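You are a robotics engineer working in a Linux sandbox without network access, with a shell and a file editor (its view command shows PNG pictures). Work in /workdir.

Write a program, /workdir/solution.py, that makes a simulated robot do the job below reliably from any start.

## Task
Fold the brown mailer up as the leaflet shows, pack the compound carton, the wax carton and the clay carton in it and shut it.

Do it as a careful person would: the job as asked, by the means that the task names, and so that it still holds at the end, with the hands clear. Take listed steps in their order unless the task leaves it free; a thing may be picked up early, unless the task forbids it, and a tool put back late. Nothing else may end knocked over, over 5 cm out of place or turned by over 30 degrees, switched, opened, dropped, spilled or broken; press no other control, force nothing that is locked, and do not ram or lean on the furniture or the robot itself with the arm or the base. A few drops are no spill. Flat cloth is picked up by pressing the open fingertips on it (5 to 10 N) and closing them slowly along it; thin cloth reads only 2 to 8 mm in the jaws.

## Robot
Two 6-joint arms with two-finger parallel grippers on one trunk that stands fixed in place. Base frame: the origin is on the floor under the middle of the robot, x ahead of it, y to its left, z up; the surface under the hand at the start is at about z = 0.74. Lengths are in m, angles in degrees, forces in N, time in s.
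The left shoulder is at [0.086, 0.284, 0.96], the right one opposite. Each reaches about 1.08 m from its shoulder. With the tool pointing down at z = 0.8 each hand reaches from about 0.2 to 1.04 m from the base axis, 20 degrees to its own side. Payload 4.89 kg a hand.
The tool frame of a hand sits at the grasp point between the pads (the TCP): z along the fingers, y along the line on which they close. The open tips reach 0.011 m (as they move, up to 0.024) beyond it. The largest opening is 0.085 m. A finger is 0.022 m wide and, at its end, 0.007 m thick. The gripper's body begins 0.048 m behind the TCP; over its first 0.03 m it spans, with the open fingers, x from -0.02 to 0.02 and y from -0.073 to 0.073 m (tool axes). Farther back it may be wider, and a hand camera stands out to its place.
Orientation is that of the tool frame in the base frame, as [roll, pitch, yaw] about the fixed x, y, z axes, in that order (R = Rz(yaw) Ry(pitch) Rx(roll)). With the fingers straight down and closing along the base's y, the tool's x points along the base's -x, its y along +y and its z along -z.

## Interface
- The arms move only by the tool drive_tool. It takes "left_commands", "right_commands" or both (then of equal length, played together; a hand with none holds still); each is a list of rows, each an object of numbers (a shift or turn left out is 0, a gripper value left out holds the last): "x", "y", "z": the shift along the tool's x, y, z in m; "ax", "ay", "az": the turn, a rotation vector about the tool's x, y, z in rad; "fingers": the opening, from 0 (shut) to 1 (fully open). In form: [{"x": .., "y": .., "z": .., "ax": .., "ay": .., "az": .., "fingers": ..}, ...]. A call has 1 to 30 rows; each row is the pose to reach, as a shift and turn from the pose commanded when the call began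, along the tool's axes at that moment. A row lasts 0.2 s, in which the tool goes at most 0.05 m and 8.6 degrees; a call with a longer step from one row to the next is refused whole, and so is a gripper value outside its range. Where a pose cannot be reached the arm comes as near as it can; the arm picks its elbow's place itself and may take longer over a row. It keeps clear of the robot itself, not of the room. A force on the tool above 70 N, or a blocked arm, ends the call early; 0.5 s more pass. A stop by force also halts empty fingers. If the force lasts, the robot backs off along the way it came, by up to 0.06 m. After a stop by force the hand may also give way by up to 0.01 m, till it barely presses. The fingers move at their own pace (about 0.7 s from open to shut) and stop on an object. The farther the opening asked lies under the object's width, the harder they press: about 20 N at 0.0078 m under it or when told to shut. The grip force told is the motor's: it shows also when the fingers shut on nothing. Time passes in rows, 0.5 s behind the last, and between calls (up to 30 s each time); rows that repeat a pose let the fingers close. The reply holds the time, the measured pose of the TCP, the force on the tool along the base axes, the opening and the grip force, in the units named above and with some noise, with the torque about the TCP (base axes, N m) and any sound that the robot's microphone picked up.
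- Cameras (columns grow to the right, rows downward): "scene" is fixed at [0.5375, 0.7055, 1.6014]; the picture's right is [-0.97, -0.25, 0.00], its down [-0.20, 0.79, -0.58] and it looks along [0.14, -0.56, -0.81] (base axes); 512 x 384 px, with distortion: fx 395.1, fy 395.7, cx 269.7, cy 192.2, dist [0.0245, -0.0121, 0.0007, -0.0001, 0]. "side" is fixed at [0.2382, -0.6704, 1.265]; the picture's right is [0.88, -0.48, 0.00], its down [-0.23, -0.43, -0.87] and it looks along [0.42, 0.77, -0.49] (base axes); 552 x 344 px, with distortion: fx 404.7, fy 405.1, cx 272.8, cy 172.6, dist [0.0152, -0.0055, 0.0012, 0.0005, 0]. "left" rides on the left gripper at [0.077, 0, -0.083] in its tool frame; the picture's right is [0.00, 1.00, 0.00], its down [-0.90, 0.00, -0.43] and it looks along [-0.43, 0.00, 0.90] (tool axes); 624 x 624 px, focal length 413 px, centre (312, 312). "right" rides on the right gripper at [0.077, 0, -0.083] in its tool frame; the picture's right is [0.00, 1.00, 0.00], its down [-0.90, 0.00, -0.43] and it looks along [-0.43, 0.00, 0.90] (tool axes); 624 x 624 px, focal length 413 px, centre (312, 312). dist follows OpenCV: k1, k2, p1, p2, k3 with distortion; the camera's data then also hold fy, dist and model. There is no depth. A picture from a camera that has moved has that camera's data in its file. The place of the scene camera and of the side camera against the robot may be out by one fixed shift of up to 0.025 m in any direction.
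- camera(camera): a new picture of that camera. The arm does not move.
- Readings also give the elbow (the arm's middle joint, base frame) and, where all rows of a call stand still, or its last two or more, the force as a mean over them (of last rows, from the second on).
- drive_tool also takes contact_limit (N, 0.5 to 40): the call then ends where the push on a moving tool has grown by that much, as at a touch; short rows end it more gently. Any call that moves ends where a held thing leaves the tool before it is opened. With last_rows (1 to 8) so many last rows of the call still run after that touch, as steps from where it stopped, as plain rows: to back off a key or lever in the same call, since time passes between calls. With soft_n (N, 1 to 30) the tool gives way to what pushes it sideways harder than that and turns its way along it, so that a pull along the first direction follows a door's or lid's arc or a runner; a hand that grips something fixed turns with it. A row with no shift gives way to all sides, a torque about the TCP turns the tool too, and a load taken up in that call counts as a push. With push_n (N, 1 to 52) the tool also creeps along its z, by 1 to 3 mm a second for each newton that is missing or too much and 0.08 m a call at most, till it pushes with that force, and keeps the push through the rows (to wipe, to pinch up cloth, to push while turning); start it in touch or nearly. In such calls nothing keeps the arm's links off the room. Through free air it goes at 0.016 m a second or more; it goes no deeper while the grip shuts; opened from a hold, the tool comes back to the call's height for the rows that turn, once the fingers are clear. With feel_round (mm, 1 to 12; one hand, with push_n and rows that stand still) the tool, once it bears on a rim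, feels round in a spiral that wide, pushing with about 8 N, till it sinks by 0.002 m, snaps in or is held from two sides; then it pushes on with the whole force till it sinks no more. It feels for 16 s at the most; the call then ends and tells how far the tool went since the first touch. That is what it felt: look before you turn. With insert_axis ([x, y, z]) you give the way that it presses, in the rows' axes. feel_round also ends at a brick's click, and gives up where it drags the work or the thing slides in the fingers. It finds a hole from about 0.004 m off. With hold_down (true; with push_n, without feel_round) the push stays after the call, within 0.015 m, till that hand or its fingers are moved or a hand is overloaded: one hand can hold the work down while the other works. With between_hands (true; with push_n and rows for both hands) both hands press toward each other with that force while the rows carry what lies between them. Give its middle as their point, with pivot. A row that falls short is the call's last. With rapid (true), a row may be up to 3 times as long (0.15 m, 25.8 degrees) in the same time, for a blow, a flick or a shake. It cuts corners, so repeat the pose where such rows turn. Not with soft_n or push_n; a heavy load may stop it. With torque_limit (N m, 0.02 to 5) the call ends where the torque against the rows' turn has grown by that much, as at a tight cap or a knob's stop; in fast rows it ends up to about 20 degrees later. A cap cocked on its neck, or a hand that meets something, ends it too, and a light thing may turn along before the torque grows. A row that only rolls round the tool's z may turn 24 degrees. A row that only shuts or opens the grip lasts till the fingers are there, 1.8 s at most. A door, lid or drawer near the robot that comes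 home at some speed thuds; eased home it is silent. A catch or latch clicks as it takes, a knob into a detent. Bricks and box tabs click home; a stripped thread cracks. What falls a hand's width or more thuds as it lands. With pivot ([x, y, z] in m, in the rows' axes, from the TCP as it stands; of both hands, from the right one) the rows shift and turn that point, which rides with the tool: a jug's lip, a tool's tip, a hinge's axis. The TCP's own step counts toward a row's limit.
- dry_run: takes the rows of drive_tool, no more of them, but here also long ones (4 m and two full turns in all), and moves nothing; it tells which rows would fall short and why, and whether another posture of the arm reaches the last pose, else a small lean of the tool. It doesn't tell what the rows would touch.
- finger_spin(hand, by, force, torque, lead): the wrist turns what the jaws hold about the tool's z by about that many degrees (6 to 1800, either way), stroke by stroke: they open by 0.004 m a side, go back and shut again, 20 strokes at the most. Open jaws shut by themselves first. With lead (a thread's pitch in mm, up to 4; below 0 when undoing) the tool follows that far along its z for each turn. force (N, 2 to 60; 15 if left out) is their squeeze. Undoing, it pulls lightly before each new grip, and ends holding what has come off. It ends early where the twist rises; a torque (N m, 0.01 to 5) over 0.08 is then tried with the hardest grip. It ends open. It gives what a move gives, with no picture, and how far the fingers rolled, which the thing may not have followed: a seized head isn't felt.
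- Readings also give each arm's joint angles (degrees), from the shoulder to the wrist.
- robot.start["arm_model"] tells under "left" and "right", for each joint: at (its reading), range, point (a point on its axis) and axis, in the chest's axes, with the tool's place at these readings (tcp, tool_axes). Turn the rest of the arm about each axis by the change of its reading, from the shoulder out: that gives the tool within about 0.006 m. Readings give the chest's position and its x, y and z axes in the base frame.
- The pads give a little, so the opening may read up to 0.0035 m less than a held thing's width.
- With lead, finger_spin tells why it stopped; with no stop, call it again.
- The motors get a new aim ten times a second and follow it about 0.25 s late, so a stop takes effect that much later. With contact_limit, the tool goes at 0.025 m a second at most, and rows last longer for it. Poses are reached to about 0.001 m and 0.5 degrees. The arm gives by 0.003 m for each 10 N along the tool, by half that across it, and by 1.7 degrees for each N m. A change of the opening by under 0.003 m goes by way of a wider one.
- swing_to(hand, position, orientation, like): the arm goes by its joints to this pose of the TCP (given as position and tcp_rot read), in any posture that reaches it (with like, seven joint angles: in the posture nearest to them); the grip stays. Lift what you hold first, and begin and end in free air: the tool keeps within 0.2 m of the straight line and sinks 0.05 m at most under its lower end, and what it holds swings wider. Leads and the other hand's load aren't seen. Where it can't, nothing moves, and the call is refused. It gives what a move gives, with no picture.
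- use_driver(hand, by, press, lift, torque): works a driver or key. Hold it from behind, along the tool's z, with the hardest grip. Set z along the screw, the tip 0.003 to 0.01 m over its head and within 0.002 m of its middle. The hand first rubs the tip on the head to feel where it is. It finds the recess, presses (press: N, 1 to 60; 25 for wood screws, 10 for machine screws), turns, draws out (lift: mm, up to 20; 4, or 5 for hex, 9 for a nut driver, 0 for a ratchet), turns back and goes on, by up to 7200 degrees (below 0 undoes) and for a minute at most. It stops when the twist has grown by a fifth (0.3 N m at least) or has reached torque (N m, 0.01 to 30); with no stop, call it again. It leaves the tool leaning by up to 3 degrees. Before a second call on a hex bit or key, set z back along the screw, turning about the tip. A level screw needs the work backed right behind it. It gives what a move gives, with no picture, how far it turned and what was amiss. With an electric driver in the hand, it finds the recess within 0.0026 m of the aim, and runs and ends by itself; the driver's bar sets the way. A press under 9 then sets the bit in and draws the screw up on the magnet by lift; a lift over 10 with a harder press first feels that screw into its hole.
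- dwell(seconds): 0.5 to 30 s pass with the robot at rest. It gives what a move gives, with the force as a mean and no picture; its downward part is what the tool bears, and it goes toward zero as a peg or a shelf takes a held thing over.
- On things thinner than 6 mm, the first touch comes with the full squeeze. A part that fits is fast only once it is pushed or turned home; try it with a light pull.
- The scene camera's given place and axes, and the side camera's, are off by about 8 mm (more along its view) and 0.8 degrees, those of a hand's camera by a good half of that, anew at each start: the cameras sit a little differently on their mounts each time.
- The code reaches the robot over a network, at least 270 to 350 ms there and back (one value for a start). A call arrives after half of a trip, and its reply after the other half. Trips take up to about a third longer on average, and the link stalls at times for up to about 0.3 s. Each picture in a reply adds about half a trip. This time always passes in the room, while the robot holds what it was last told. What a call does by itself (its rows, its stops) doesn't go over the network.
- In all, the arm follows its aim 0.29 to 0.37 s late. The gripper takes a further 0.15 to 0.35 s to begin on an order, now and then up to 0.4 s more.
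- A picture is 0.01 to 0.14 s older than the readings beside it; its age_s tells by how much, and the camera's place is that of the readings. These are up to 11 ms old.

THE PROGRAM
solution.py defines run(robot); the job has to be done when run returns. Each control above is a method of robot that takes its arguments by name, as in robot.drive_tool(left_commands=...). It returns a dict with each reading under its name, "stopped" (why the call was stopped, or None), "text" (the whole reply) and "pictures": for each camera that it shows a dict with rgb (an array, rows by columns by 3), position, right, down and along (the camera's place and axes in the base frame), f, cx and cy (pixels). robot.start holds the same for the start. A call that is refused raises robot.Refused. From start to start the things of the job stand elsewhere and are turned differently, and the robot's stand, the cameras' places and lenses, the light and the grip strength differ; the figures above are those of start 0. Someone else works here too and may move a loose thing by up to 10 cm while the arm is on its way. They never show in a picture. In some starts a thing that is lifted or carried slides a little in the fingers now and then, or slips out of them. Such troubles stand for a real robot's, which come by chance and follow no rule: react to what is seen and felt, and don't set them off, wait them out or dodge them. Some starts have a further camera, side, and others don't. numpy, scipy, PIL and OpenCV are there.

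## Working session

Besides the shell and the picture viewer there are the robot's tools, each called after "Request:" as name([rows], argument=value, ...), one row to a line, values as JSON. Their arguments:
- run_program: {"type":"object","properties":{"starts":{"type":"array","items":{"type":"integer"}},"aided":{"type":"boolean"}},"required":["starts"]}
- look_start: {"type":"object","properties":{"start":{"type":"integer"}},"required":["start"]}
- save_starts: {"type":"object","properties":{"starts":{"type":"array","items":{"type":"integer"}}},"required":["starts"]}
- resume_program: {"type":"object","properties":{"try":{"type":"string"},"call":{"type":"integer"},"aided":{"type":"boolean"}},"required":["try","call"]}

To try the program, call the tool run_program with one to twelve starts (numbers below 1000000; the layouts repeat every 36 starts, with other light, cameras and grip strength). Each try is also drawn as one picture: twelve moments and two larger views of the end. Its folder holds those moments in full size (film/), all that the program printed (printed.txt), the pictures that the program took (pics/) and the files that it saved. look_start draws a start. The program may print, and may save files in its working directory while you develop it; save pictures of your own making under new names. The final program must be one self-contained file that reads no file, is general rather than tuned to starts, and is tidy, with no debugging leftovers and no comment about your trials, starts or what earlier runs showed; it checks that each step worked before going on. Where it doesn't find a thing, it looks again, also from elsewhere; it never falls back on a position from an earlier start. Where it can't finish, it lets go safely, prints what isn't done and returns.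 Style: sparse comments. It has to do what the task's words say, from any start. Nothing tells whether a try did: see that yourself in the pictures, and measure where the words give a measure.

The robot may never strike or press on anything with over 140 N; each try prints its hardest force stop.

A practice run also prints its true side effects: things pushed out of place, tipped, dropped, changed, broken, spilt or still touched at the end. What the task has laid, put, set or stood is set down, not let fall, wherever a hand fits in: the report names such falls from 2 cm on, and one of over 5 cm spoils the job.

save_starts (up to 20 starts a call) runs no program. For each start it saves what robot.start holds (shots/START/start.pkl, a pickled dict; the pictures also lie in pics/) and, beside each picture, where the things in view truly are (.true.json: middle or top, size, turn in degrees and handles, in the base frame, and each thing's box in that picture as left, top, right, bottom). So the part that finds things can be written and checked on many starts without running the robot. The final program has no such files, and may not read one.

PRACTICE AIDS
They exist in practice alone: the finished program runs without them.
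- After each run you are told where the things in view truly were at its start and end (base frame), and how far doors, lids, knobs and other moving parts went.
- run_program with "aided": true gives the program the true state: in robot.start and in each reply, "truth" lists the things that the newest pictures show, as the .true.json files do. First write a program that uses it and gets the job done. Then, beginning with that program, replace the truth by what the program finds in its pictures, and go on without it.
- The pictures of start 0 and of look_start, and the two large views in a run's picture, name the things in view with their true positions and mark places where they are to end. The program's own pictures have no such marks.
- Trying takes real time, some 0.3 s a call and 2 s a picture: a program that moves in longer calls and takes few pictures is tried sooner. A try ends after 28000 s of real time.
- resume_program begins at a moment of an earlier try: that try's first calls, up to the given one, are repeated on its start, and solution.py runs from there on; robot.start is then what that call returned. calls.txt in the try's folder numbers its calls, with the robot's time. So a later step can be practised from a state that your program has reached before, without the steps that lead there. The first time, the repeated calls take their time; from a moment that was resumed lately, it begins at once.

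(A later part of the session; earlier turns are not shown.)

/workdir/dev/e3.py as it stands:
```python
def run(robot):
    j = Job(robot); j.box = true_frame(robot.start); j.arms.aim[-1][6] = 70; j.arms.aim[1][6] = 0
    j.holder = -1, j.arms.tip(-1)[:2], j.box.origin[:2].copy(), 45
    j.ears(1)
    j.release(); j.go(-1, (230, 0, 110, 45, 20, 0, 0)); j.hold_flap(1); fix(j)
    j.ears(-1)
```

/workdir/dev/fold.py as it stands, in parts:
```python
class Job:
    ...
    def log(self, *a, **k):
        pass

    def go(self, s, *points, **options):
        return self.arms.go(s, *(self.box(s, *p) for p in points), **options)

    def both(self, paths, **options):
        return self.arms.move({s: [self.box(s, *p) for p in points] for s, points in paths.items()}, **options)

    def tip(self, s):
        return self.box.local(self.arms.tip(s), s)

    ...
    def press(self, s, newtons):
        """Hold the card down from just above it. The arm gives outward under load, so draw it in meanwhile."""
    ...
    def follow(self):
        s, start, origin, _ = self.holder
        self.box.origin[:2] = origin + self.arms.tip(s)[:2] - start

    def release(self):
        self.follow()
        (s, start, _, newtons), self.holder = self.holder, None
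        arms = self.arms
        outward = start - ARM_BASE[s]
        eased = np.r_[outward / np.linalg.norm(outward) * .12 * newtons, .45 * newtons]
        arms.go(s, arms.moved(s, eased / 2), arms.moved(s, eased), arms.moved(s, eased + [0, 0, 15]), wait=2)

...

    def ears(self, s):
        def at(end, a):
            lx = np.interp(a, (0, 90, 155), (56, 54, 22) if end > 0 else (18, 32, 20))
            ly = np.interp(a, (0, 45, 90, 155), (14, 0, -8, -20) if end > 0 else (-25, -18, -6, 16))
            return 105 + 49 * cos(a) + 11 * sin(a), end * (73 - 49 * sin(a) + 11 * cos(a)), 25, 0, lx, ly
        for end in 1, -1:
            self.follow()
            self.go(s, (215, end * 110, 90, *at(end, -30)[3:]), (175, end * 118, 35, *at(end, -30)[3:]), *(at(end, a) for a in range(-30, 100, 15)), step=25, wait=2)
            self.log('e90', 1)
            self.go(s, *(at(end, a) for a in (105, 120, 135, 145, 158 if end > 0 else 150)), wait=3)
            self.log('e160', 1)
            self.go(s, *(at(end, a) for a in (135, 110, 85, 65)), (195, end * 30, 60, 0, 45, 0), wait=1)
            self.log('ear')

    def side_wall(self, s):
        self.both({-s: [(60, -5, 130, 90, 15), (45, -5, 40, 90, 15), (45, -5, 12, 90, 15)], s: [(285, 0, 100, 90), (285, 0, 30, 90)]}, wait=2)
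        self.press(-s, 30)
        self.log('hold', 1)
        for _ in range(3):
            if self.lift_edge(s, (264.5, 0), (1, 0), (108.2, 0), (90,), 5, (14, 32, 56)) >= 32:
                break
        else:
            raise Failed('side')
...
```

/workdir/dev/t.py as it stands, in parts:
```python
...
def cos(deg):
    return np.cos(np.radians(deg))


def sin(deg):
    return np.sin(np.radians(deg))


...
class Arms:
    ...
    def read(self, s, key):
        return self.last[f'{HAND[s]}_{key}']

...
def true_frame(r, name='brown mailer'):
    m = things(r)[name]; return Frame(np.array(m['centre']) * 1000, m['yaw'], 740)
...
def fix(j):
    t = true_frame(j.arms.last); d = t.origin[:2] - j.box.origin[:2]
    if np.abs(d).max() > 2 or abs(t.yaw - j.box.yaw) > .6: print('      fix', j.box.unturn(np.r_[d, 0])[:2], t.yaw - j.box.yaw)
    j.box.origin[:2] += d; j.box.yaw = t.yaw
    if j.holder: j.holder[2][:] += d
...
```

```bash
cd /workdir/dev; cat aid.py e2.py e3.py e4.py s.sh b.sh mont.py geo.py; cat sim.py
```

```text
np.set_printoptions(precision=1, suppress=True, linewidth=200)
SHORT = {'front wall': 'F', 'back wall': 'B', 'lid': 'Lid', 'tuck flap': 'Tk', 'left front ear': 'lfe', 'right front ear': 'rfe', 'left back ear': 'lbe', 'right back ear': 'rbe',
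         'left outer wall': 'lO', 'right outer wall': 'rO', 'left wall top': 'lT', 'right wall top': 'rT', 'left inner wall': 'lI', 'right inner wall': 'rI', 'left lid wing': 'lW', 'right lid wing': 'rW'}
def things(r):
    t = r.get('truth') or []
    if isinstance(t, dict): t = t['things']
    return {x['name']: x for x in t}
def true_frame(r, name='brown mailer'):
    m = things(r)[name]; return Frame(np.array(m['centre']) * 1000, m['yaw'], 740)
SEEN = {}
def log(self, tag, snap=0, **kw):
    g, B = self.arms, self.box
    r = g.last; T = things(r)
    s = f"{r['time_s']:5.0f} {tag:8s}"
    for h in (-1, 1):
        if self.holder and self.holder[0] == h and tag != 'hold': continue
        s += f" {HAND[h][0]}({' '.join(f'{v:.1f}' if i == 2 else f'{v:.0f}' for i, v in enumerate(B.local(g.tip(h))))}) f({' '.join(f'{v:.1f}' for v in B.unturn(g.force(h)))})" if np.linalg.norm(g.force(h)) > .9 or B.local(g.tip(h))[2] < 150 else ''
    now = {v: round(T['brown mailer ' + k]['now']) for k, v in SHORT.items() if 'brown mailer ' + k in T}
    s += ' | ' + ' '.join(f'{k}{v}' for k, v in now.items() if SEEN.get(k, 0) != v); SEEN.update(now)
    m = T.get('brown mailer')
    if m: s += f" | off {B.local(np.array(m['centre']) * 1000)[:2].round()} {m['yaw'] - B.yaw:.0f}" + (f" tilt{m['tilt']}" if m['tilt'] else '')
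    s += ''.join(f' {k}={v}' for k, v in r.items() if 'sound' in k or 'heard' in k)
    if r['stopped'] and 'as much as' not in r['stopped']: s += ' STOP ' + r['stopped']
    if type(g.robot).__name__ == 'Sim':
        s += '  T ' + ' '.join(f"{k.replace(' ', '')}={max(v):.0f}" for k, v in g.robot.touched.items() if not k.endswith('base')); g.robot.touched = {}
        if snap: g.robot.snap(tag, **kw)
    elif snap > 1: g.picture('scene')
    print(s)
Job.log = log

def fix(j):
    t = true_frame(j.arms.last); d = t.origin[:2] - j.box.origin[:2]
    if np.abs(d).max() > 2 or abs(t.yaw - j.box.yaw) > .6: print('      fix', j.box.unturn(np.r_[d, 0])[:2], t.yaw - j.box.yaw)
    j.box.origin[:2] += d; j.box.yaw = t.yaw
    if j.holder: j.holder[2][:] += d
def aided_lift(self, *a, f=Job.lift_edge):
    self.follow(); fix(self); return f(self, *a)
Job.lift_edge = aided_lift
def run(robot):
    j = Job(robot); j.box = true_frame(robot.start)
    j.slide([Frame((595, 0), -90, 740)]); fix(j)
    j.front_wall(); fix(j)
    j.back_wall(); fix(j)
def run(robot):
    j = Job(robot); j.box = true_frame(robot.start); j.arms.aim[-1][6] = 70; j.arms.aim[1][6] = 0
    j.holder = -1, j.arms.tip(-1)[:2], j.box.origin[:2].copy(), 45
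    j.ears(1)
    j.release(); j.go(-1, (230, 0, 110, 45, 20, 0, 0)); j.hold_flap(1); fix(j)
    j.ears(-1)
def run(robot):
    j = Job(robot); j.box = true_frame(robot.start); j.arms.aim[1][6] = 70; j.arms.aim[-1][6] = 0
    j.holder = 1, j.arms.tip(1)[:2], j.box.origin[:2].copy(), 45
    j.release(); j.both({1: [(230, 0, 110, 90, 10, 0, 0)], -1: [(200, -20, 140, 45, 25)]})
    j.side_wall(1)
#!/bin/bash
export OMP_NUM_THREADS=1 OPENBLAS_NUM_THREADS=1; cd /workdir; dev/b.sh $1; POSE=${POSE:-"(0.62,0,-90)"} python3 dev/sim.py dev/t.py ${2:-6}
#!/bin/bash
# b.sh tail [real]: build dev/t.py (or solution.py)
cd /workdir/dev; cat core.py see.py fold.py aid.py $1 > t.py; [ "$2" = real ] && cp t.py ../solution.py; true
import sys,glob,cv2,numpy as np,os
# usage: mont.py run cols size pattern...
run=sys.argv[1]
if run=='last': run=sorted(glob.glob('/workdir/runs/*'))[-1]
else: run=glob.glob(f'/workdir/runs/{run}*')[0]
cols=int(sys.argv[2]);sz=int(sys.argv[3])
fs=[]
for p in sys.argv[4:]:
    if p.startswith('film'): fs+=sorted(glob.glob(f'{run}/film/{p[5:]}*.png'))
    else: fs+=[f for f in sorted(glob.glob(f'{run}/pics/*{p}*.png')) if p.startswith('000') or not os.path.basename(f).startswith('000')]
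ims=[]
for f in fs:
    im=cv2.imread(f);s=sz/im.shape[1];im=cv2.resize(im,None,fx=s,fy=s,interpolation=cv2.INTER_CUBIC if s>1 else cv2.INTER_AREA)
    cv2.putText(im,os.path.basename(f)[:-4],(4,16),0,0.55,(0,255,255),2);ims.append(im)
rows=[]
for k in range(0,len(ims),cols):
    r=ims[k:k+cols];H=max(i.shape[0] for i in r);o=np.zeros((H,sz*cols,3),np.uint8)
    for j,i in enumerate(r): o[:i.shape[0],j*sz:j*sz+i.shape[1]]=i[:,:sz]
    rows.append(o)
cv2.imwrite('/workdir/dev/m.png',np.vstack(rows));print(run,len(fs))
import json,numpy as np,collections,cv2
acc=collections.defaultdict(list)
for i in range(36):
    T={t['name']:t for t in json.load(open(f'shots/{i}/pics/000_scene.true.json'))['things']}
    m=T['brown mailer'];c=np.array(m['centre']);a=np.radians(m['yaw'])
    R=np.array([[np.cos(a),-np.sin(a),0],[np.sin(a),np.cos(a),0],[0,0,1]])
    for n,t in T.items():
        if 'pivot' in t:
            acc[n].append(np.r_[R.T@(np.array(t['pivot'])-c),R.T@(np.array(t['centre'])-c),R.T@(np.array(t.get('handles',[c])[0])-c),R.T@np.array(t['axis'])/1000])
np.set_printoptions(precision=1,suppress=True,linewidth=200)
for n in sorted(acc): print(f'{n[13:]:18s}',len(acc[n]),np.mean(acc[n],0)*1000)
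# ortho
def ortho(f,c,a,res=0.0004,z=0.743):
    J=json.load(open(f+'.json'));im=cv2.imread(f+'.png')
    X,Y=np.meshgrid(np.arange(-0.3,0.3,res),np.arange(0.38,-0.18,-res))
    P=np.stack([c[0]+X*np.cos(a)-Y*np.sin(a),c[1]+X*np.sin(a)+Y*np.cos(a),X*0+z],-1)-J['position']
    d=P@J['along'];u=J['cx']+J['f']*(P@J['right'])/d;v=J['cy']+J['f']*(P@J['down'])/d
    return cv2.remap(im,(u-.5).astype('f4'),(v-.5).astype('f4'),cv2.INTER_CUBIC)
o=ortho('runs/003_start0/pics/015_right',[0.684,0.206],np.radians(179))
for k in range(-300,301,50):
    x=int((k+300)/0.4);cv2.line(o,(x,0),(x,15),(0,0,255));cv2.putText(o,str(k),(x,28),0,0.5,(0,0,255))
for k in range(-150,381,50):
    y=int((380-k)/0.4);cv2.line(o,(0,y),(15,y),(0,0,255));cv2.putText(o,str(k),(18,y),0,0.5,(0,0,255))
cv2.imwrite('dev/m.png',o)
"""Rough home-made stand-in for the cell, for rehearsing motions."""
import sys, pickle, json, time, os
import numpy as np, cv2, mujoco
from scipy.spatial.transform import Rotation as Rot
HANDS = ('left', 'right')
T = 1.5
def mir(p): return [(-x, y) for x, y in p][::-1]
def rect(x0, x1, y0, y1): return [(x0, y0), (x1, y0), (x1, y1), (x0, y1)]
EAR = [(105, 72.5), (166, 72.5), (168.5, 75), (168.5, 127), (144, 140), (105, 142)]
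WING = [(97, 146), (108, 148), (120, 154), (135, 168), (150, 186), (162, 204), (162, 249), (97, 271)]
P = {'base': (None, None, None, rect(-108, 108, -69, 69), 0),
     'front wall': ('base', (0, -69), (-1, 0), rect(-105, 105, -144, -69), 210),
     'back wall': ('base', (0, 69), (1, 0), rect(-105, 105, 69, 144), 210),
     'lid': ('back wall', (0, 144), (1, 0), rect(-97, 97, 144, 278.5), 194),
     'tuck flap': ('lid', (0, 278.5), (1, 0), [(-92, 278.5), (92, 278.5), (92, 326), (86, 340), (72, 346.5), (-72, 346.5), (-86, 340), (-92, 326)], 184)}
for s, n in ((1, 'right'), (-1, 'left')):
    f = (lambda p: p) if s > 0 else mir
    P[n + ' back ear'] = ('back wall', (105 * s, 107), (0, -s), f(EAR), 70)
    P[n + ' front ear'] = ('front wall', (105 * s, -107), (0, -s), f([(x, -y) for x, y in EAR][::-1]), 70)
    P[n + ' lid wing'] = ('lid', (97 * s, 209), (0, -s), f(WING), 125)
    P[n + ' outer wall'] = ('base', (108.2 * s, 0), (0, -s), f(rect(108.2, 183.2, -70.5, 70.5)), 138)
    P[n + ' wall top'] = (n + ' outer wall', (183.2 * s, 0), (0, -s), f(rect(183.2, 190.1, -66, 66)), 132)
    P[n + ' inner wall'] = (n + ' wall top', (190.1 * s, 0), (0, -s), f([(190.1, -66), (263.3, -63.5), (263.3, 63.5), (190.1, 66)]), 132)
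MU_PAD, MU_CARD = float(os.environ.get('MU_PAD', 0.8)), float(os.environ.get('MU_CARD', 0.45))
TOPLIM = float(os.environ.get('TOPLIM', 100))
def card_xml(c, yaw):
    assets, ex = '', ''
    def body(n):
        nonlocal assets, ex
        par, piv, ax, poly, w = P[n]
        v = ' '.join(f'{x/1000} {y/1000} {z/1000}' for x, y in poly for z in (-T, T))
        assets += f'<mesh name="{n}" vertex="{v}"/>'
        if par is None:
            s = f'<body name="base" pos="{c[0]} {c[1]} 0.7415" euler="0 0 {yaw}"><freejoint/>'
        else:
            hi = TOPLIM if 'wall top' in n or 'inner' in n else 176
            s = f'<body name="{n}"><joint name="{n}" pos="{piv[0]/1000} {piv[1]/1000} 0" axis="{ax[0]} {ax[1]} 0" damping="{w*1.5e-5}" armature="2e-5" range="-150 {hi}"/>'
        if len(poly) == 4 and 'inner' not in n:
            a = np.array(poly) / 1000; m = a.mean(0); h = (a.max(0) - a.min(0)) / 2
            s += f'<geom class="card" name="{n}" type="box" pos="{m[0]} {m[1]} 0" size="{h[0]} {h[1]} {T/1000}"/>'
        else: s += f'<geom class="card" name="{n}" type="mesh" mesh="{n}"/>'
        return s + ''.join(body(k) for k in P if P[k][0] == n) + '</body>'
    b = body('base')
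    for n in ('left', 'right'):
        ex += f'<exclude body1="{n} outer wall" body2="{n} inner wall"/>' * 0
    return assets, b, ex
def hand_xml(h):
    s = f'<body name="{h}" gravcomp="1"><freejoint name="{h}"/><inertial pos="0 0 0" mass="1" diaginertia=".01 .01 .01"/>'
    s += '<geom class="hand" type="cylinder" pos="0 0 -.125" size=".038 .04"/><geom class="hand" type="box" pos="0 0 -.07" size=".02 .033 .022"/>'
    s += '<geom class="hand" type="cylinder" pos="0 0 -.22" size=".04 .06"/>'
    s += '<geom class="hand" type="box" pos=".084 0 -.097" euler="0 -25 0" size=".015 .015 .015"/><geom class="hand" type="box" pos=".055 0 -.11" size=".02 .006 .005"/><geom class="hand" type="box" pos="-.05 0 -.088" size=".015 .015 .022"/>'
    eq = ''
    for k, a in (('a', 0), ('b', 180)):
        n = h + k
        s += f'''<body name="{n}0" pos="0 0 -.1392" euler="0 0 {a}" gravcomp="1">
<body name="{n}d" pos="0 .0306 .0549" gravcomp="1"><joint name="{n}d" class="f"/><geom class="hand" type="box" pos="0 .0345 .02" euler="-7 0 0" size=".012 .006 .029"/><geom class="hand" type="box" pos="0 .016 -.002" size=".01 .018 .006"/></body>
<body name="{n}s" pos="0 .0132 .0609" gravcomp="1"><joint name="{n}s" class="f" range="-1 48"/><geom class="hand" type="box" pos="0 .0185 .022" euler="-40 0 0" size=".0175 .005 .032"/>
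<body name="{n}f" pos="0 .037 .044" gravcomp="1"><joint name="{n}f" class="f"/><geom class="hand" type="box" pos="0 .009 -.002" euler="-20 0 0" size=".0125 .014 .006"/>
<geom class="hand" type="box" pos="0 .003 .022" size=".011 .0035 .016"/><geom class="pad" name="{n}p" type="box" pos="0 -.0039 .02577" size=".011 .0037 .01875"/></body></body></body>'''
        eq += f'<joint joint1="{n}d" joint2="{n}s" solref=".004 1" solimp=".99 .999 .001"/><joint joint1="{n}f" joint2="{n}s" polycoef="0 -1 0 0 0" solref=".004 1" solimp=".99 .999 .001"/>'
    eq += f'<joint joint1="{h}as" joint2="{h}bs" solref=".004 1" solimp=".99 .999 .001"/>'
    s += '</body>'
    for k, (r, l) in enumerate(((.045, .05), (.045, .065), (.042, .196))):
        s += f'<body name="{h}L{k}" mocap="true" pos="0 0 3"><geom class="hand" type="capsule" size="{r} {l}" rgba=".5 .6 .8 1"/></body>'
    return s, eq

class Arm:
    def __init__(s, m):
        s.at = np.radians(m['at']); s.pt = np.array(m['point']) + [0, 0, .96]; s.ax = np.array(m['axis']); s.rng = np.radians(m['range'])
        s.tcp = np.array(m['tcp']) + [0, 0, .96]; s.R = Rot.from_matrix(np.array(m['tool_axes']).T).as_matrix(); s.q = s.at.copy()
    def fk(s, q):
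        R = np.eye(3); t = np.zeros(3); pts, axs = [], []
        for i in range(7):
            pts.append(R @ s.pt[i] + t); axs.append(R @ s.ax[i])
            Q = cv2.Rodrigues(s.ax[i] * (q[i] - s.at[i]))[0]
            t = t + R @ (s.pt[i] - Q @ s.pt[i]); R = R @ Q
        return R @ s.tcp + t, R @ s.R, np.array(pts), np.array(axs)
    def ik(s, p, R, it=12):
        q = s.q.copy()
        for _ in range(it):
            t, Q, pts, axs = s.fk(q)
            e = np.r_[p - t, cv2.Rodrigues(R @ Q.T)[0].ravel()]
            if np.abs(e).max() < 2e-4: break
            J = np.vstack([np.cross(axs, t - pts).T, axs.T])
            d = np.linalg.solve(J.T @ J + 1e-4 * np.eye(7), J.T @ e)
            q = np.clip(q + d * min(1, .3 / np.abs(d).max()), s.rng[:, 0], s.rng[:, 1])
        s.q = q; s.pts = pts
        return np.linalg.norm(e[:3]) + .1 * np.linalg.norm(e[3:])

def segdist(a, b, c, d):
    u = np.linspace(0, 1, 9)[:, None]
    return np.linalg.norm((a + (b - a) * u)[:, None] - (c + (d - c) * u)[None], axis=2).min()
class Refused(Exception): pass
ENV = ([0, 11, 17, 25, 36, 51, 68, 90, 130, 180], np.array([0, .23, .29, .3, .27, .245, .22, .195, .185, .185]) / 210)
def rest_of(m): return np.maximum(0, .6 * (m - 14))
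class Sim:
    Refused = Refused
    def __init__(s, start, pose=None, edge=None):
        S = pickle.load(open(f'/workdir/shots/{start}/start.pkl', 'rb'))
        TT = {t['name']: t for t in json.load(open(f'/workdir/shots/{start}/pics/000_scene.true.json'))['things']}
        m = TT['brown mailer']; c, yaw = (m['centre'], m['yaw']) if pose is None else (pose[:2], pose[2])
        assets, card, ex = card_xml(c, yaw)
        hs = [hand_xml(h) for h in HANDS]
        s.cartons = [n for n in TT if 'carton' in n]
        if pose is not None:
            for n, (X, Y) in zip(sorted(s.cartons), ((-.13, -.42), (-.1, .42), (-.02, -.44))): TT[n]['centre'] = [c[0] + X, c[1] + Y]; TT[n]['yaw'] = 90
        cart = ''.join(f'<body name="{n}" pos="{t["centre"][0]} {t["centre"][1]} {.74+t["size"][2]/2}" euler="0 0 {t["yaw"]}"><freejoint/><geom type="box" size="{t["size"][0]/2} {t["size"][1]/2} {t["size"][2]/2}" mass=".06" contype="4" conaffinity="7" friction=".45" rgba="{dict(co=".8 .1 .1",wa=".1 .5 .2",cl=".1 .2 .8")[n[:2]]} 1"/></body>' for n, t in TT.items() if 'carton' in n)
        edge = edge or 0.42
        xml = f'''<mujoco><option timestep=".002" cone="elliptic" impratio="10" integrator="implicitfast"/>
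<default><geom solref=".005 1" solimp=".95 .99 .001"/>
<default class="card"><geom density="160" contype="1" conaffinity="7" friction="{MU_CARD}" rgba=".75 .6 .4 1"/></default>
<default class="hand"><geom contype="2" conaffinity="5" friction=".5" density="500" rgba=".25 .25 .25 1"/><default class="pad"><geom friction="{MU_PAD}" priority="1" rgba=".5 .5 .5 1"/></default></default>
<default class="f"><joint axis="1 0 0" armature=".002" damping=".1"/></default></default>
<asset>{assets}</asset><worldbody><geom name="table" type="box" pos="{edge+.4} 0 .69" size=".4 1 .05" contype="4" conaffinity="7" friction=".4" rgba=".8 .82 .82 1"/>
{card}{hs[0][0]}{hs[1][0]}{cart}</worldbody><equality>{hs[0][1]}{hs[1][1]}
<joint name="rightO" joint1="right inner wall" polycoef="1.5708 0 0 0 0" active="false"/><joint name="rightT" joint1="right wall top" polycoef="1.5708 0 0 0 0" active="false"/><joint name="rightI" joint1="right outer wall" polycoef="1.5708 0 0 0 0" active="false"/>
<joint name="leftO" joint1="left inner wall" polycoef="1.5708 0 0 0 0" active="false"/><joint name="leftT" joint1="left wall top" polycoef="1.5708 0 0 0 0" active="false"/><joint name="leftI" joint1="left outer wall" polycoef="1.5708 0 0 0 0" active="false"/></equality>
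<contact>{ex}</contact><actuator>''' + ''.join(f'<position name="{h}" joint="{h}as" kp="25" kv="1" forcerange="-2.3 2.3"/>' for h in HANDS) + '</actuator></mujoco>'
        s.m = m = mujoco.MjModel.from_xml_string(xml); s.d = d = mujoco.MjData(m)
        s.names = [n for n in P if n != 'base']
        s.jid = np.array([m.joint(n).id for n in s.names]); s.qa = m.jnt_qposadr[s.jid]; s.w = np.array([P[n][4] for n in s.names], float)
        s.mx = np.full(len(s.names), 5.)
        s.arm = {h: Arm(S['arm_model'][h]) for h in HANDS}; s.S = S
        s.cmd, s.fing, s.fcur, s.hold, s.F, s.bid = {}, {}, {}, {}, {}, {}
        for h in HANDS:
            p = np.array(S[h + '_position']); R = Rot.from_euler('xyz', S[h + '_tcp_rot'], degrees=True)
            d.joint(h).qpos[:] = np.r_[p, R.as_quat(scalar_first=True)]
            s.cmd[h] = (p, R.as_matrix()); s.fing[h] = s.fcur[h] = 1.; s.hold[h] = None; s.F[h] = np.zeros(3); s.bid[h] = m.body(h).id
            a = m.joint(h).dofadr[0]; m.dof_damping[a:a + 3] = 110; m.dof_damping[a + 3:a + 6] = 1.2
        s.touched = {}; s.frames = []; s.sound = []; s.warned = {}; s.ncall = 0; s.fmax = 0; s.rng = np.random.default_rng(start); s.Tq = {}
        mujoco.mj_forward(m, d); s.tick(); s.start = s.reply(None); s.start['arm_model'] = S['arm_model']; s.start['pictures'] = S['pictures']
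    def warn(s, k, msg):
        if s.d.time - s.warned.get(k, -9) > 1.5: print(f'      !! {s.d.time:.1f}', msg)
        s.warned[k] = s.d.time
    def tick(s, arms=True):
        """0.02 s"""
        m, d = s.m, s.d
        th = np.degrees(d.qpos[s.qa]); s.mx = np.maximum(s.mx, th); r = rest_of(s.mx)
        m.jnt_stiffness[s.jid] = np.interp(s.mx, *ENV) * s.w / np.radians(s.mx - r); m.qpos_spring[s.qa] = np.radians(r)
        for i, h in enumerate(HANDS):
            s.fcur[h] += np.clip(s.fing[h] - s.fcur[h], -.03, .03)
            w = s.fcur[h] * .0854 - (.008 if s.fing[h] == 0 else 0)
            d.ctrl[i] = np.arcsin(.037 / .0575) - np.arcsin((w / 2 - .0056) / .0575)
        for k in range(5):
            for h in HANDS:
                b = s.bid[h]; p, R = s.cmd[h]
                u = np.r_[p[:2] - (.06, .42 if h == 'left' else -.42), 0]; p = p + u / np.linalg.norm(u) * 1.2e-4 * s.F[h][2]
                F = 3000 * (p - d.xpos[b]); tq = 34 * cv2.Rodrigues(R @ d.xmat[b].reshape(3, 3).T)[0].ravel()
                d.xfrc_applied[b, :3] = F; d.xfrc_applied[b, 3:] = tq
            mujoco.mj_step(m, d, 2)
        Fs = {h: np.zeros(3) for h in HANDS}; f6 = np.zeros(6)
        root = m.body_rootid[m.geom_bodyid]; g = d.contact.geom
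        if d.ncon:
            for h in HANDS:
                for i in np.nonzero((root[g] == s.bid[h]).any(1))[0]:
                    mujoco.mj_contactForce(m, d, i, f6); f = d.contact.frame[i].reshape(3, 3).T @ f6[:3]
                    k = int(root[g[i, 1]] == s.bid[h]); Fs[h] += f if k else -f
                    if m.geom_bodyid[g[i, k]] == s.bid[h] and f6[0] > .3: s.warn(h + 'body', f'{h} hand body geom {g[i,k]-m.body_geomadr[s.bid[h]]} touches {m.geom(g[i,1-k]).name} {f6[0]:.1f}N')
                    if f6[0] > .15: s.touched.setdefault(h[0] + ('' if m.geom(g[i, k]).name else '*') + ':' + (m.geom(g[i, 1 - k]).name or m.body(m.geom_bodyid[g[i, 1 - k]]).name), []).append(f6[0])
                    if m.geom(g[i, 1 - k]).name == 'table' and not m.geom(g[i, k]).name and f6[0] > .3: s.warn(h + 'tab', f'{h} knuckle on table')
            for i in np.nonzero((m.body_mocapid[m.geom_bodyid[g]] >= 0).any(1))[0]:
                s.warn('link', 'arm link touches ' + ' '.join(m.body(m.geom_bodyid[x]).name for x in g[i]))
        for h in HANDS:
            s.F[h] = .5 * s.F[h] + .5 * Fs[h]; s.fmax = max(s.fmax, np.linalg.norm(s.F[h]))
            if s.hold[h]:
                n, ax = s.hold[h]; s.cmd[h] = (s.cmd[h][0] + ax * np.clip((n + s.F[h] @ ax) * .001, -.02, .02) * .02, s.cmd[h][1])
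        for n, sg in (('right', 1), ('left', -1)):
            if not d.eq_active[m.equality(n + 'O').id]:
                tip = s.local(n + ' inner wall', (263.3 * sg, 0))
                if abs(tip[0] * sg - 101.3) < 2.5 and tip[2] < 4.5:
                    for k in 'OTI': d.eq_active[m.equality(n + k).id] = 1
                    s.sound.append('click')
        if arms and round(d.time / .02) % 5 == 0: s.place_arms()
    def local(s, n, xy):
        d = s.d; b = d.body(n); p = b.xpos + b.xmat.reshape(3, 3) @ np.r_[xy, 0] / 1000; B = d.body('base')
        return B.xmat.reshape(3, 3).T @ (p - B.xpos) * 1000
    def place_arms(s):
        segs = {}
        for h in HANDS:
            A = s.arm[h]; e = A.ik(*s.cmd[h]); p = A.pts
            if e > .003: s.warn(h + 'reach', f'{h} out of reach {e:.3f} q={np.degrees(A.q).round()}')
            elif abs(np.sin(A.q[5])) < .25: s.warn(h + 'sing', f'{h} near wrist singularity q={np.degrees(A.q).round()}')
            pc, Rc = s.cmd[h]; w = pc - .242 * Rc[:, 2]
            L = [(w, p[5]), (p[5], p[4]), (p[4], p[3])]
            segs[h] = [(a, b, .05) for a, b in L] + [(w, pc - .09 * Rc[:, 2], .04), (pc + Rc @ [0, .055, -.065], pc + Rc @ [0, -.055, -.065], .018), (pc + Rc @ [.085, 0, -.095], pc + Rc @ [-.05, 0, -.09], .022), (pc + .015 * Rc[:, 2], pc - .06 * Rc[:, 2], .018)]
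            for k, (a, b) in enumerate(L):
                i = s.m.body(f'{h}L{k}').mocapid[0]; s.d.mocap_pos[i] = (a + b) / 2
                q = np.zeros(4); mujoco.mju_quatZ2Vec(q, b - a); s.d.mocap_quat[i] = q
        dm, i, j = min((segdist(a, b, c, e) - r - t, i, j) for i, (a, b, r) in enumerate(segs['left']) for j, (c, e, t) in enumerate(segs['right']))
        if dm < .02: s.warn('arms', f'arms within {dm*1000:.0f} mm (parts {i},{j})')
    def pose(s, h):
        b = s.d.body(h); return b.xpos.copy(), b.xmat.reshape(3, 3).copy()
    def truth(s):
        out = []; d = s.d
        for n in ['base'] + s.cartons:
            b = d.body(n); R = b.xmat.reshape(3, 3)
            out.append(dict(name='brown mailer' if n == 'base' else n, centre=b.xpos.round(3).tolist(), yaw=float(np.round(np.degrees(np.arctan2(R[1, 0], R[0, 0])), 0)), tilt=int(np.degrees(np.arccos(min(1, R[2, 2]))))))
        return out + [dict(name='brown mailer ' + n, now=float(np.degrees(d.qpos[a]))) for n, a in zip(s.names, s.qa)]
    def reply(s, stopped, mean=None):
        r = dict(stopped=stopped, text='', time_s=round(s.d.time, 1), truth=s.truth(), pictures={})
        for h in HANDS:
            p, R = s.pose(h)
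            r[h + '_position'] = p.round(4).tolist(); r[h + '_tcp_rot'] = Rot.from_matrix(R).as_euler('xyz', degrees=True).round(1).tolist()
            r[h + '_wrist_force'] = (s.F[h] + s.rng.normal(0, .2, 3)).round(1).tolist()
            if mean: r[h + '_mean force'] = s.F[h].round(2).tolist()
            r[h + '_finger_gap'] = max(0, float(2 * (.0056 + .0575 * np.sin(np.arcsin(.037 / .0575) - s.d.joint(h + 'as').qpos[0]))))
            r[h + '_joint angles'] = np.degrees(s.arm[h].q).round(1).tolist()
        if s.sound: r['sound'] = r['text'] = ', '.join(s.sound); s.sound = []
        return r
    def idle(s, t):
        for _ in range(int(t / .02)): s.tick()
    def dwell(s, seconds):
        s.idle(min(seconds, 2)); return s.reply(None, True)
    def drive_tool(s, left_commands=None, right_commands=None, contact_limit=None, push_n=None, insert_axis=None, hold_down=False, last_rows=None):
        s.ncall += 1
        C = {h: c for h, c in zip(HANDS, (left_commands, right_commands)) if c}
        n = len(next(iter(C.values()))); assert n <= 30 and all(len(c) == n for c in C.values())
        rows = {h: np.array([[0.] * 6] + [[r.get(k, 0) for k in ('x', 'y', 'z', 'ax', 'ay', 'az')] for r in c]) for h, c in C.items()}
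        for h, a in rows.items():
            q = Rot.from_rotvec(a[:, 3:]); dq = (q[:-1].inv() * q[1:]).as_rotvec(degrees=True)
            roll = np.linalg.norm(dq[:, :2], axis=1) < .01
            if np.linalg.norm(np.diff(a[:, :3], axis=0), axis=1).max() > .05 or (np.linalg.norm(dq, axis=1) > np.where(roll, 24, 8.6)).any(): raise Refused('row too long')
            if np.abs(a).max() > 1e-5: s.hold[h] = None
        base = {h: s.cmd[h] for h in C}; F0 = {h: s.F[h].copy() for h in HANDS}; off = {h: np.zeros(3) for h in C}; stopped = None
        for k in range(n):
            dur = .2
            if contact_limit: dur = max(dur, max(np.linalg.norm(a[k + 1, :3] - a[k, :3]) for a in rows.values()) / .025)
            for h in C:
                f = C[h][k].get('fingers')
                if f is not None:
                    if f != s.fing[h] and np.abs(rows[h][k + 1] - rows[h][k]).max() < 1e-6: dur = max(dur, .3 + .7 * abs(f - s.fcur[h]))
                    s.fing[h] = f
            N = int(round(dur / .02))
            for j in range(1, N + 1):
                for h, a in rows.items():
                    p0, R0 = base[h]; v = a[k] + (a[k + 1] - a[k]) * j / N
                    Ra, Rb = cv2.Rodrigues(a[k, 3:])[0], cv2.Rodrigues(a[k + 1, 3:])[0]
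                    R = R0 @ Ra @ cv2.Rodrigues(cv2.Rodrigues(Ra.T @ Rb)[0] * j / N)[0]
                    if push_n:
                        ax = R0 @ np.array(insert_axis, float) / np.linalg.norm(insert_axis) if insert_axis is not None else R[:, 2]
                        e = push_n + s.F[h] @ ax
                        off[h] += ax * .02 * (max(.016, e * .001) if np.linalg.norm(s.F[h]) < .1 else np.clip(e * .002, -.03, .03))
                        if hold_down: hd = (push_n, ax)
                    s.cmd[h] = (p0 + R0 @ v[:3] + off[h], R)
                s.tick()
                for h in C:
                    if contact_limit and np.linalg.norm(s.F[h] - F0[h]) > contact_limit: stopped = 'the force on the tool changed by as much as was asked'
                    if np.linalg.norm(s.F[h]) > 70: stopped = 'force over 70 N'
                if stopped: break
            if stopped: break
        if stopped:
            for h in HANDS:
                if not s.hold[h]: s.cmd[h] = s.pose(h)
        if hold_down:
            for h in C: s.hold[h] = hd
        s.idle(.3)
        return s.reply(stopped, not stopped and n > 1 and all(np.abs(a[-1] - a[-2]).max() < 1e-9 for a in rows.values()))
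    def camera(s, camera):
        return dict(pictures={camera: None}, truth=s.truth(), stopped=None)
    def snap(s, tag='', eye=(-.35, -.45, .38), f=620, at=(0, 0, .06)):
        s.frames.append(s.render(tag, eye, f, at))
    def render(s, tag, eye, f, at, W=480, H=380):
        m, d = s.m, s.d; c = d.body('base').xpos + at; e = c + eye
        z = -np.array(eye) / np.linalg.norm(eye); x = np.cross(z, [0, 0, 1]); x /= np.linalg.norm(x); y = np.cross(z, x); Rc = np.array([x, y, z])
        im = np.full((H, W, 3), 205, np.uint8); zb = np.zeros((H, W)); from scipy.spatial import ConvexHull
        if not hasattr(s, 'hulls'):
            s.hulls = {}
            for i in range(1, m.ngeom):
                t, z3 = m.geom_type[i], m.geom_size[i]; an = np.arange(10) * np.pi / 5
                if t == 7: k = m.geom_dataid[i]; v = m.mesh_vert[m.mesh_vertadr[k]:][:m.mesh_vertnum[k]]
                elif t == 6: v = np.array([[a, b, c_] for a in (-1, 1) for b in (-1, 1) for c_ in (-1, 1)]) * z3
                else: v = np.array([[z3[0] * np.cos(a), z3[0] * np.sin(a), u * (z3[1] + (t == 3) * .03)] for a in an for u in (-1, 1)])
                hl = ConvexHull(v); s.hulls[i] = (v, hl.simplices, hl.equations[:, :3])
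        ids = np.zeros((H, W), int)
        for i, (v, tri, nr) in s.hulls.items():
            if m.body_mocapid[m.geom_bodyid[i]] >= 0: continue
            R = d.geom_xmat[i].reshape(3, 3); q = (v @ R.T + d.geom_xpos[i] - e) @ Rc.T
            if q[:, 2].min() < .05: continue
            uv = q[:, :2] / q[:, 2:] * f + (W / 2, H / 2); nw = nr @ R.T; nc = nw @ Rc.T
            for t, n, n2 in zip(tri, nc, nw):
                k = n @ q[t[0]]
                if k >= -1e-9: continue
                x0, y0 = np.clip(np.floor(uv[t].min(0)).astype(int), 0, (W, H)); x1, y1 = np.clip(np.ceil(uv[t].max(0)).astype(int) + 1, 0, (W, H))
                if x1 <= x0 or y1 <= y0: continue
                mk = np.zeros((y1 - y0, x1 - x0), np.uint8); cv2.fillConvexPoly(mk, ((uv[t] - (x0, y0)) * 16).astype(np.int32), 1, 8, 4)
                iz = (n[0] * (np.arange(x0, x1)[None] - W / 2) / f + n[1] * (np.arange(y0, y1)[:, None] - H / 2) / f + n[2]) / k
                iz = np.minimum(iz, 1 / q[t, 2].min()); ok = (mk > 0) & (iz > zb[y0:y1, x0:x1])
                zb[y0:y1, x0:x1][ok] = iz[ok]; ids[y0:y1, x0:x1][ok] = i
                im[y0:y1, x0:x1][ok] = m.geom_rgba[i][2::-1] * 255 * (.72 + .28 * n2 @ [-.45, -.2, .87])
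        im[1:][ids[1:] != ids[:-1]] //= 2; im[:, 1:][ids[:, 1:] != ids[:, :-1]] //= 2
        cv2.putText(im, f'{s.d.time:.1f} {tag}', (4, 16), 0, .55, (0, 0, 200), 2)
        return im
    def save(s, fn):
        pickle.dump(({k: getattr(s, k) for k in ('mx', 'cmd', 'fing', 'fcur', 'hold', 'F')}, s.d.qpos.copy(), s.d.eq_active.copy(), s.d.time, {h: s.arm[h].q for h in HANDS}), open(fn, 'wb'))
    def load(s, fn):
        a, s.d.qpos[:], s.d.eq_active[:], s.d.time, q = pickle.load(open(fn, 'rb')); s.__dict__.update(a)
        for h in HANDS: s.arm[h].q = q[h]
        s.tick(False) if mujoco.mj_forward(s.m, s.d) is None else 0
        s.place_arms(); s.start = dict(s.start, **s.reply(None))
    def film(s, fn='/workdir/dev/m.png', cols=4):
        fr = s.frames[-16:]
        if not fr: return
        cols = min(cols, len(fr)); fr = fr + [fr[0] * 0] * (-len(fr) % cols)
        cv2.imwrite(fn, np.vstack([np.hstack(fr[k:k + cols]) for k in range(0, len(fr), cols)]))
if __name__ == '__main__':
    ns = {}; exec(compile(open(sys.argv[1]).read(), sys.argv[1], 'exec'), ns)
    s = Sim(int(sys.argv[2]), eval(os.environ.get('POSE', 'None')), eval(os.environ.get('EDGE', 'None'))); t = time.time()
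    if os.environ.get('LOAD'): s.load('/workdir/dev/' + os.environ['LOAD'] + '.state')
    try: ns['run'](s)
    finally: s.film(); print(f'robot {s.d.time:.0f}s, real {time.time()-t:.0f}s, calls {s.ncall}, fmax {s.fmax:.0f}')
    if os.environ.get('SAVE'): s.save('/workdir/dev/' + os.environ['SAVE'] + '.state')
```

View /workdir/start0/pics/000_scene.png

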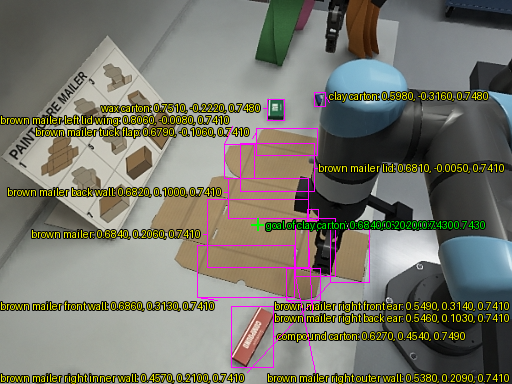

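```bash
cd /workdir/dev; python3 - <<'E'
s=open('fold.py').read()
a=s.index('    def ears(self, s):'); b=s.index('    def side_wall(self, s):')
s=s[:a]+'''    def hold_base(self, s, newtons):
        self.both({s: [(70, -12, 130, 0, 15, -5, 70), (40, -12, 50, 0, 15, -5, 70), (35, -12, 12, 0, 15, -5, 70)]}, wait=2)
        self.press(s, newtons)
        self.log('hold', 1)

    def ears(self, s):
        def at(end, a):
            ly = np.interp(a, (0, 90, 155), (8, -3, -10) if end > 0 else (-8, 0, 4))
            return 105 + 50 * cos(a) + 8 * sin(a), end * (73 - 50 * sin(a) + 8 * cos(a)), 28, -90, 56, ly
        for end in 1, -1:
            self.follow()
            self.go(s, (225, end * 110, 90, *at(end, -30)[3:]), (180, end * 122, 35, *at(end, -30)[3:]), *(at(end, a) for a in range(-30, 100, 15)), step=25, wait=2)
            self.log('e90', 1)
            self.go(s, *(at(end, a) for a in (105, 120, 135, 145, 158)), wait=3)
            self.log('e160', 1)
            self.go(s, *(at(end, a) for a in (135, 110, 85, 65)), (200, end * 20, 50, -90, 56, 0), wait=1)
            self.log('ear', 1)

'''+s[b:]
open('fold.py','w').write(s)
open('e3.py','w').write('''def run(robot):
    j = Job(robot); j.box = true_frame(robot.start); j.arms.aim[-1][6] = 70; j.arms.aim[1][6] = 0
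    j.holder = -1, j.arms.tip(-1)[:2], j.box.origin[:2].copy(), 45
    j.release(); j.go(-1, (230, 0, 130, 90, 18, 0, 70), (200, -30, 140, 0, 15, -5, 70)); j.hold_base(-1, 40); fix(j)
    j.ears(1)
    j.release(); j.both({-1: [(40, -12, 130, 0, 15, -5, 70), (230, -20, 140, -30, 30, 0, 0)], 1: [(230, -20, 120, -60, 40), (200, -30, 140, 0, 15, -5, 70)]}); j.hold_base(1, 40); fix(j)
    j.ears(-1)
''')
E
LOAD=walls SAVE=ears ./s.sh e3.py
```

```text
   94 hold     l(-35 -11 11.3) f(3.4 1.5 39.9) r(228 149 149.9) f(0.0 0.0 -0.0) | F80 B78 | off [-0. -0.] 0  T l:leftinnerwall=11
      !! 98.2 left hand body geom 5 touches lid 1.1N
  100 e90      r(113 23 28.0) f(1.4 0.5 0.2) | B92 rbe89 | off [-1. -1.] -1  T r*:rightbackear=11 l*:lid=1 r:rightbackear=4
  102 e160     r(62 47 28.2) f(0.9 -1.3 0.6) | B66 rbe152 | off [-1. -1.] -1  T r:rightbackear=3 r*:rightbackear=2
  103 ear      r(200 20 50.0) f(0.0 0.0 -0.0) | B77 rbe83 | off [-1. -1.] -1  T r*:rightbackear=2 r:rightbackear=1
  108 e90      r(118 -25 30.0) f(14.8 -8.9 5.7) | F105 B78 lfe-1 rfe26 lO2 rO-5 rT3 rI1 | off [-11.  17.] 9 tilt1  T r*:rightfrontear=26 l*:frontwall=2
  110 e160     r(64 -48 29.1) f(7.8 -5.7 4.0) | F99 lfe0 rfe22 lO1 rO-1 rT1 rI0 | off [-17.  24.] 14  T l*:frontwall=3 r*:rightfrontear=21 r*:frontwall=12
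  111 ear      r(200 -20 50.0) f(0.0 0.0 -0.0) | F80 rfe7 lO0 rO0 rT0 | off [-16.  25.] 14  T l*:frontwall=4 r*:rightfrontear=10 r*:frontwall=10
  120 hold     l(-230 -20 140.0) f(0.0 0.0 0.0) r(35 -11 11.3) f(-3.4 1.6 39.9) | F76 | off [-11.  22.] 15  T r*:rightfrontear=26
      fix [-11.4  22.3] 15.0
  126 e90      l(-114 23 27.9) f(-1.3 0.5 0.2) | F75 B92 lbe88 | off [ 1. -0.] 0  T r*:rightfrontear=0 l*:leftbackear=2 l:leftbackear=2
  128 e160     l(-62 46 28.1) f(-1.1 -1.2 0.6) | B69 lbe149 | off [ 1. -0.] 0  T l:leftbackear=2 r*:rightfrontear=0 l*:leftbackear=2
  129 ear      l(-200 20 50.0) f(0.0 0.0 -0.0) | B78 lbe81 | off [ 1. -0.] 0  T l*:leftbackear=1 l:leftbackear=1 r*:rightfrontear=0
  134 e90      l(-113 -23 28.0) f(-1.2 -0.5 0.2) | lfe89 | off [-0.  0.] -1  T r*:rightfrontear=3 l*:leftfrontear=2 l:leftfrontear=3
  136 e160     l(-62 -46 27.9) f(-0.8 1.5 0.3) | F69 lfe154 | off [-0.  0.] -1  T l:leftfrontear=1 r*:rightfrontear=1 l*:leftfrontear=2
  137 ear      l(-200 -20 50.0) f(0.0 0.0 0.0) | F75 lfe84 | off [-0.  0.] -1  T l*:leftfrontear=2 l:leftfrontear=1 r*:rightfrontear=1
robot 137s, real 4s, calls 22, fmax 45
```

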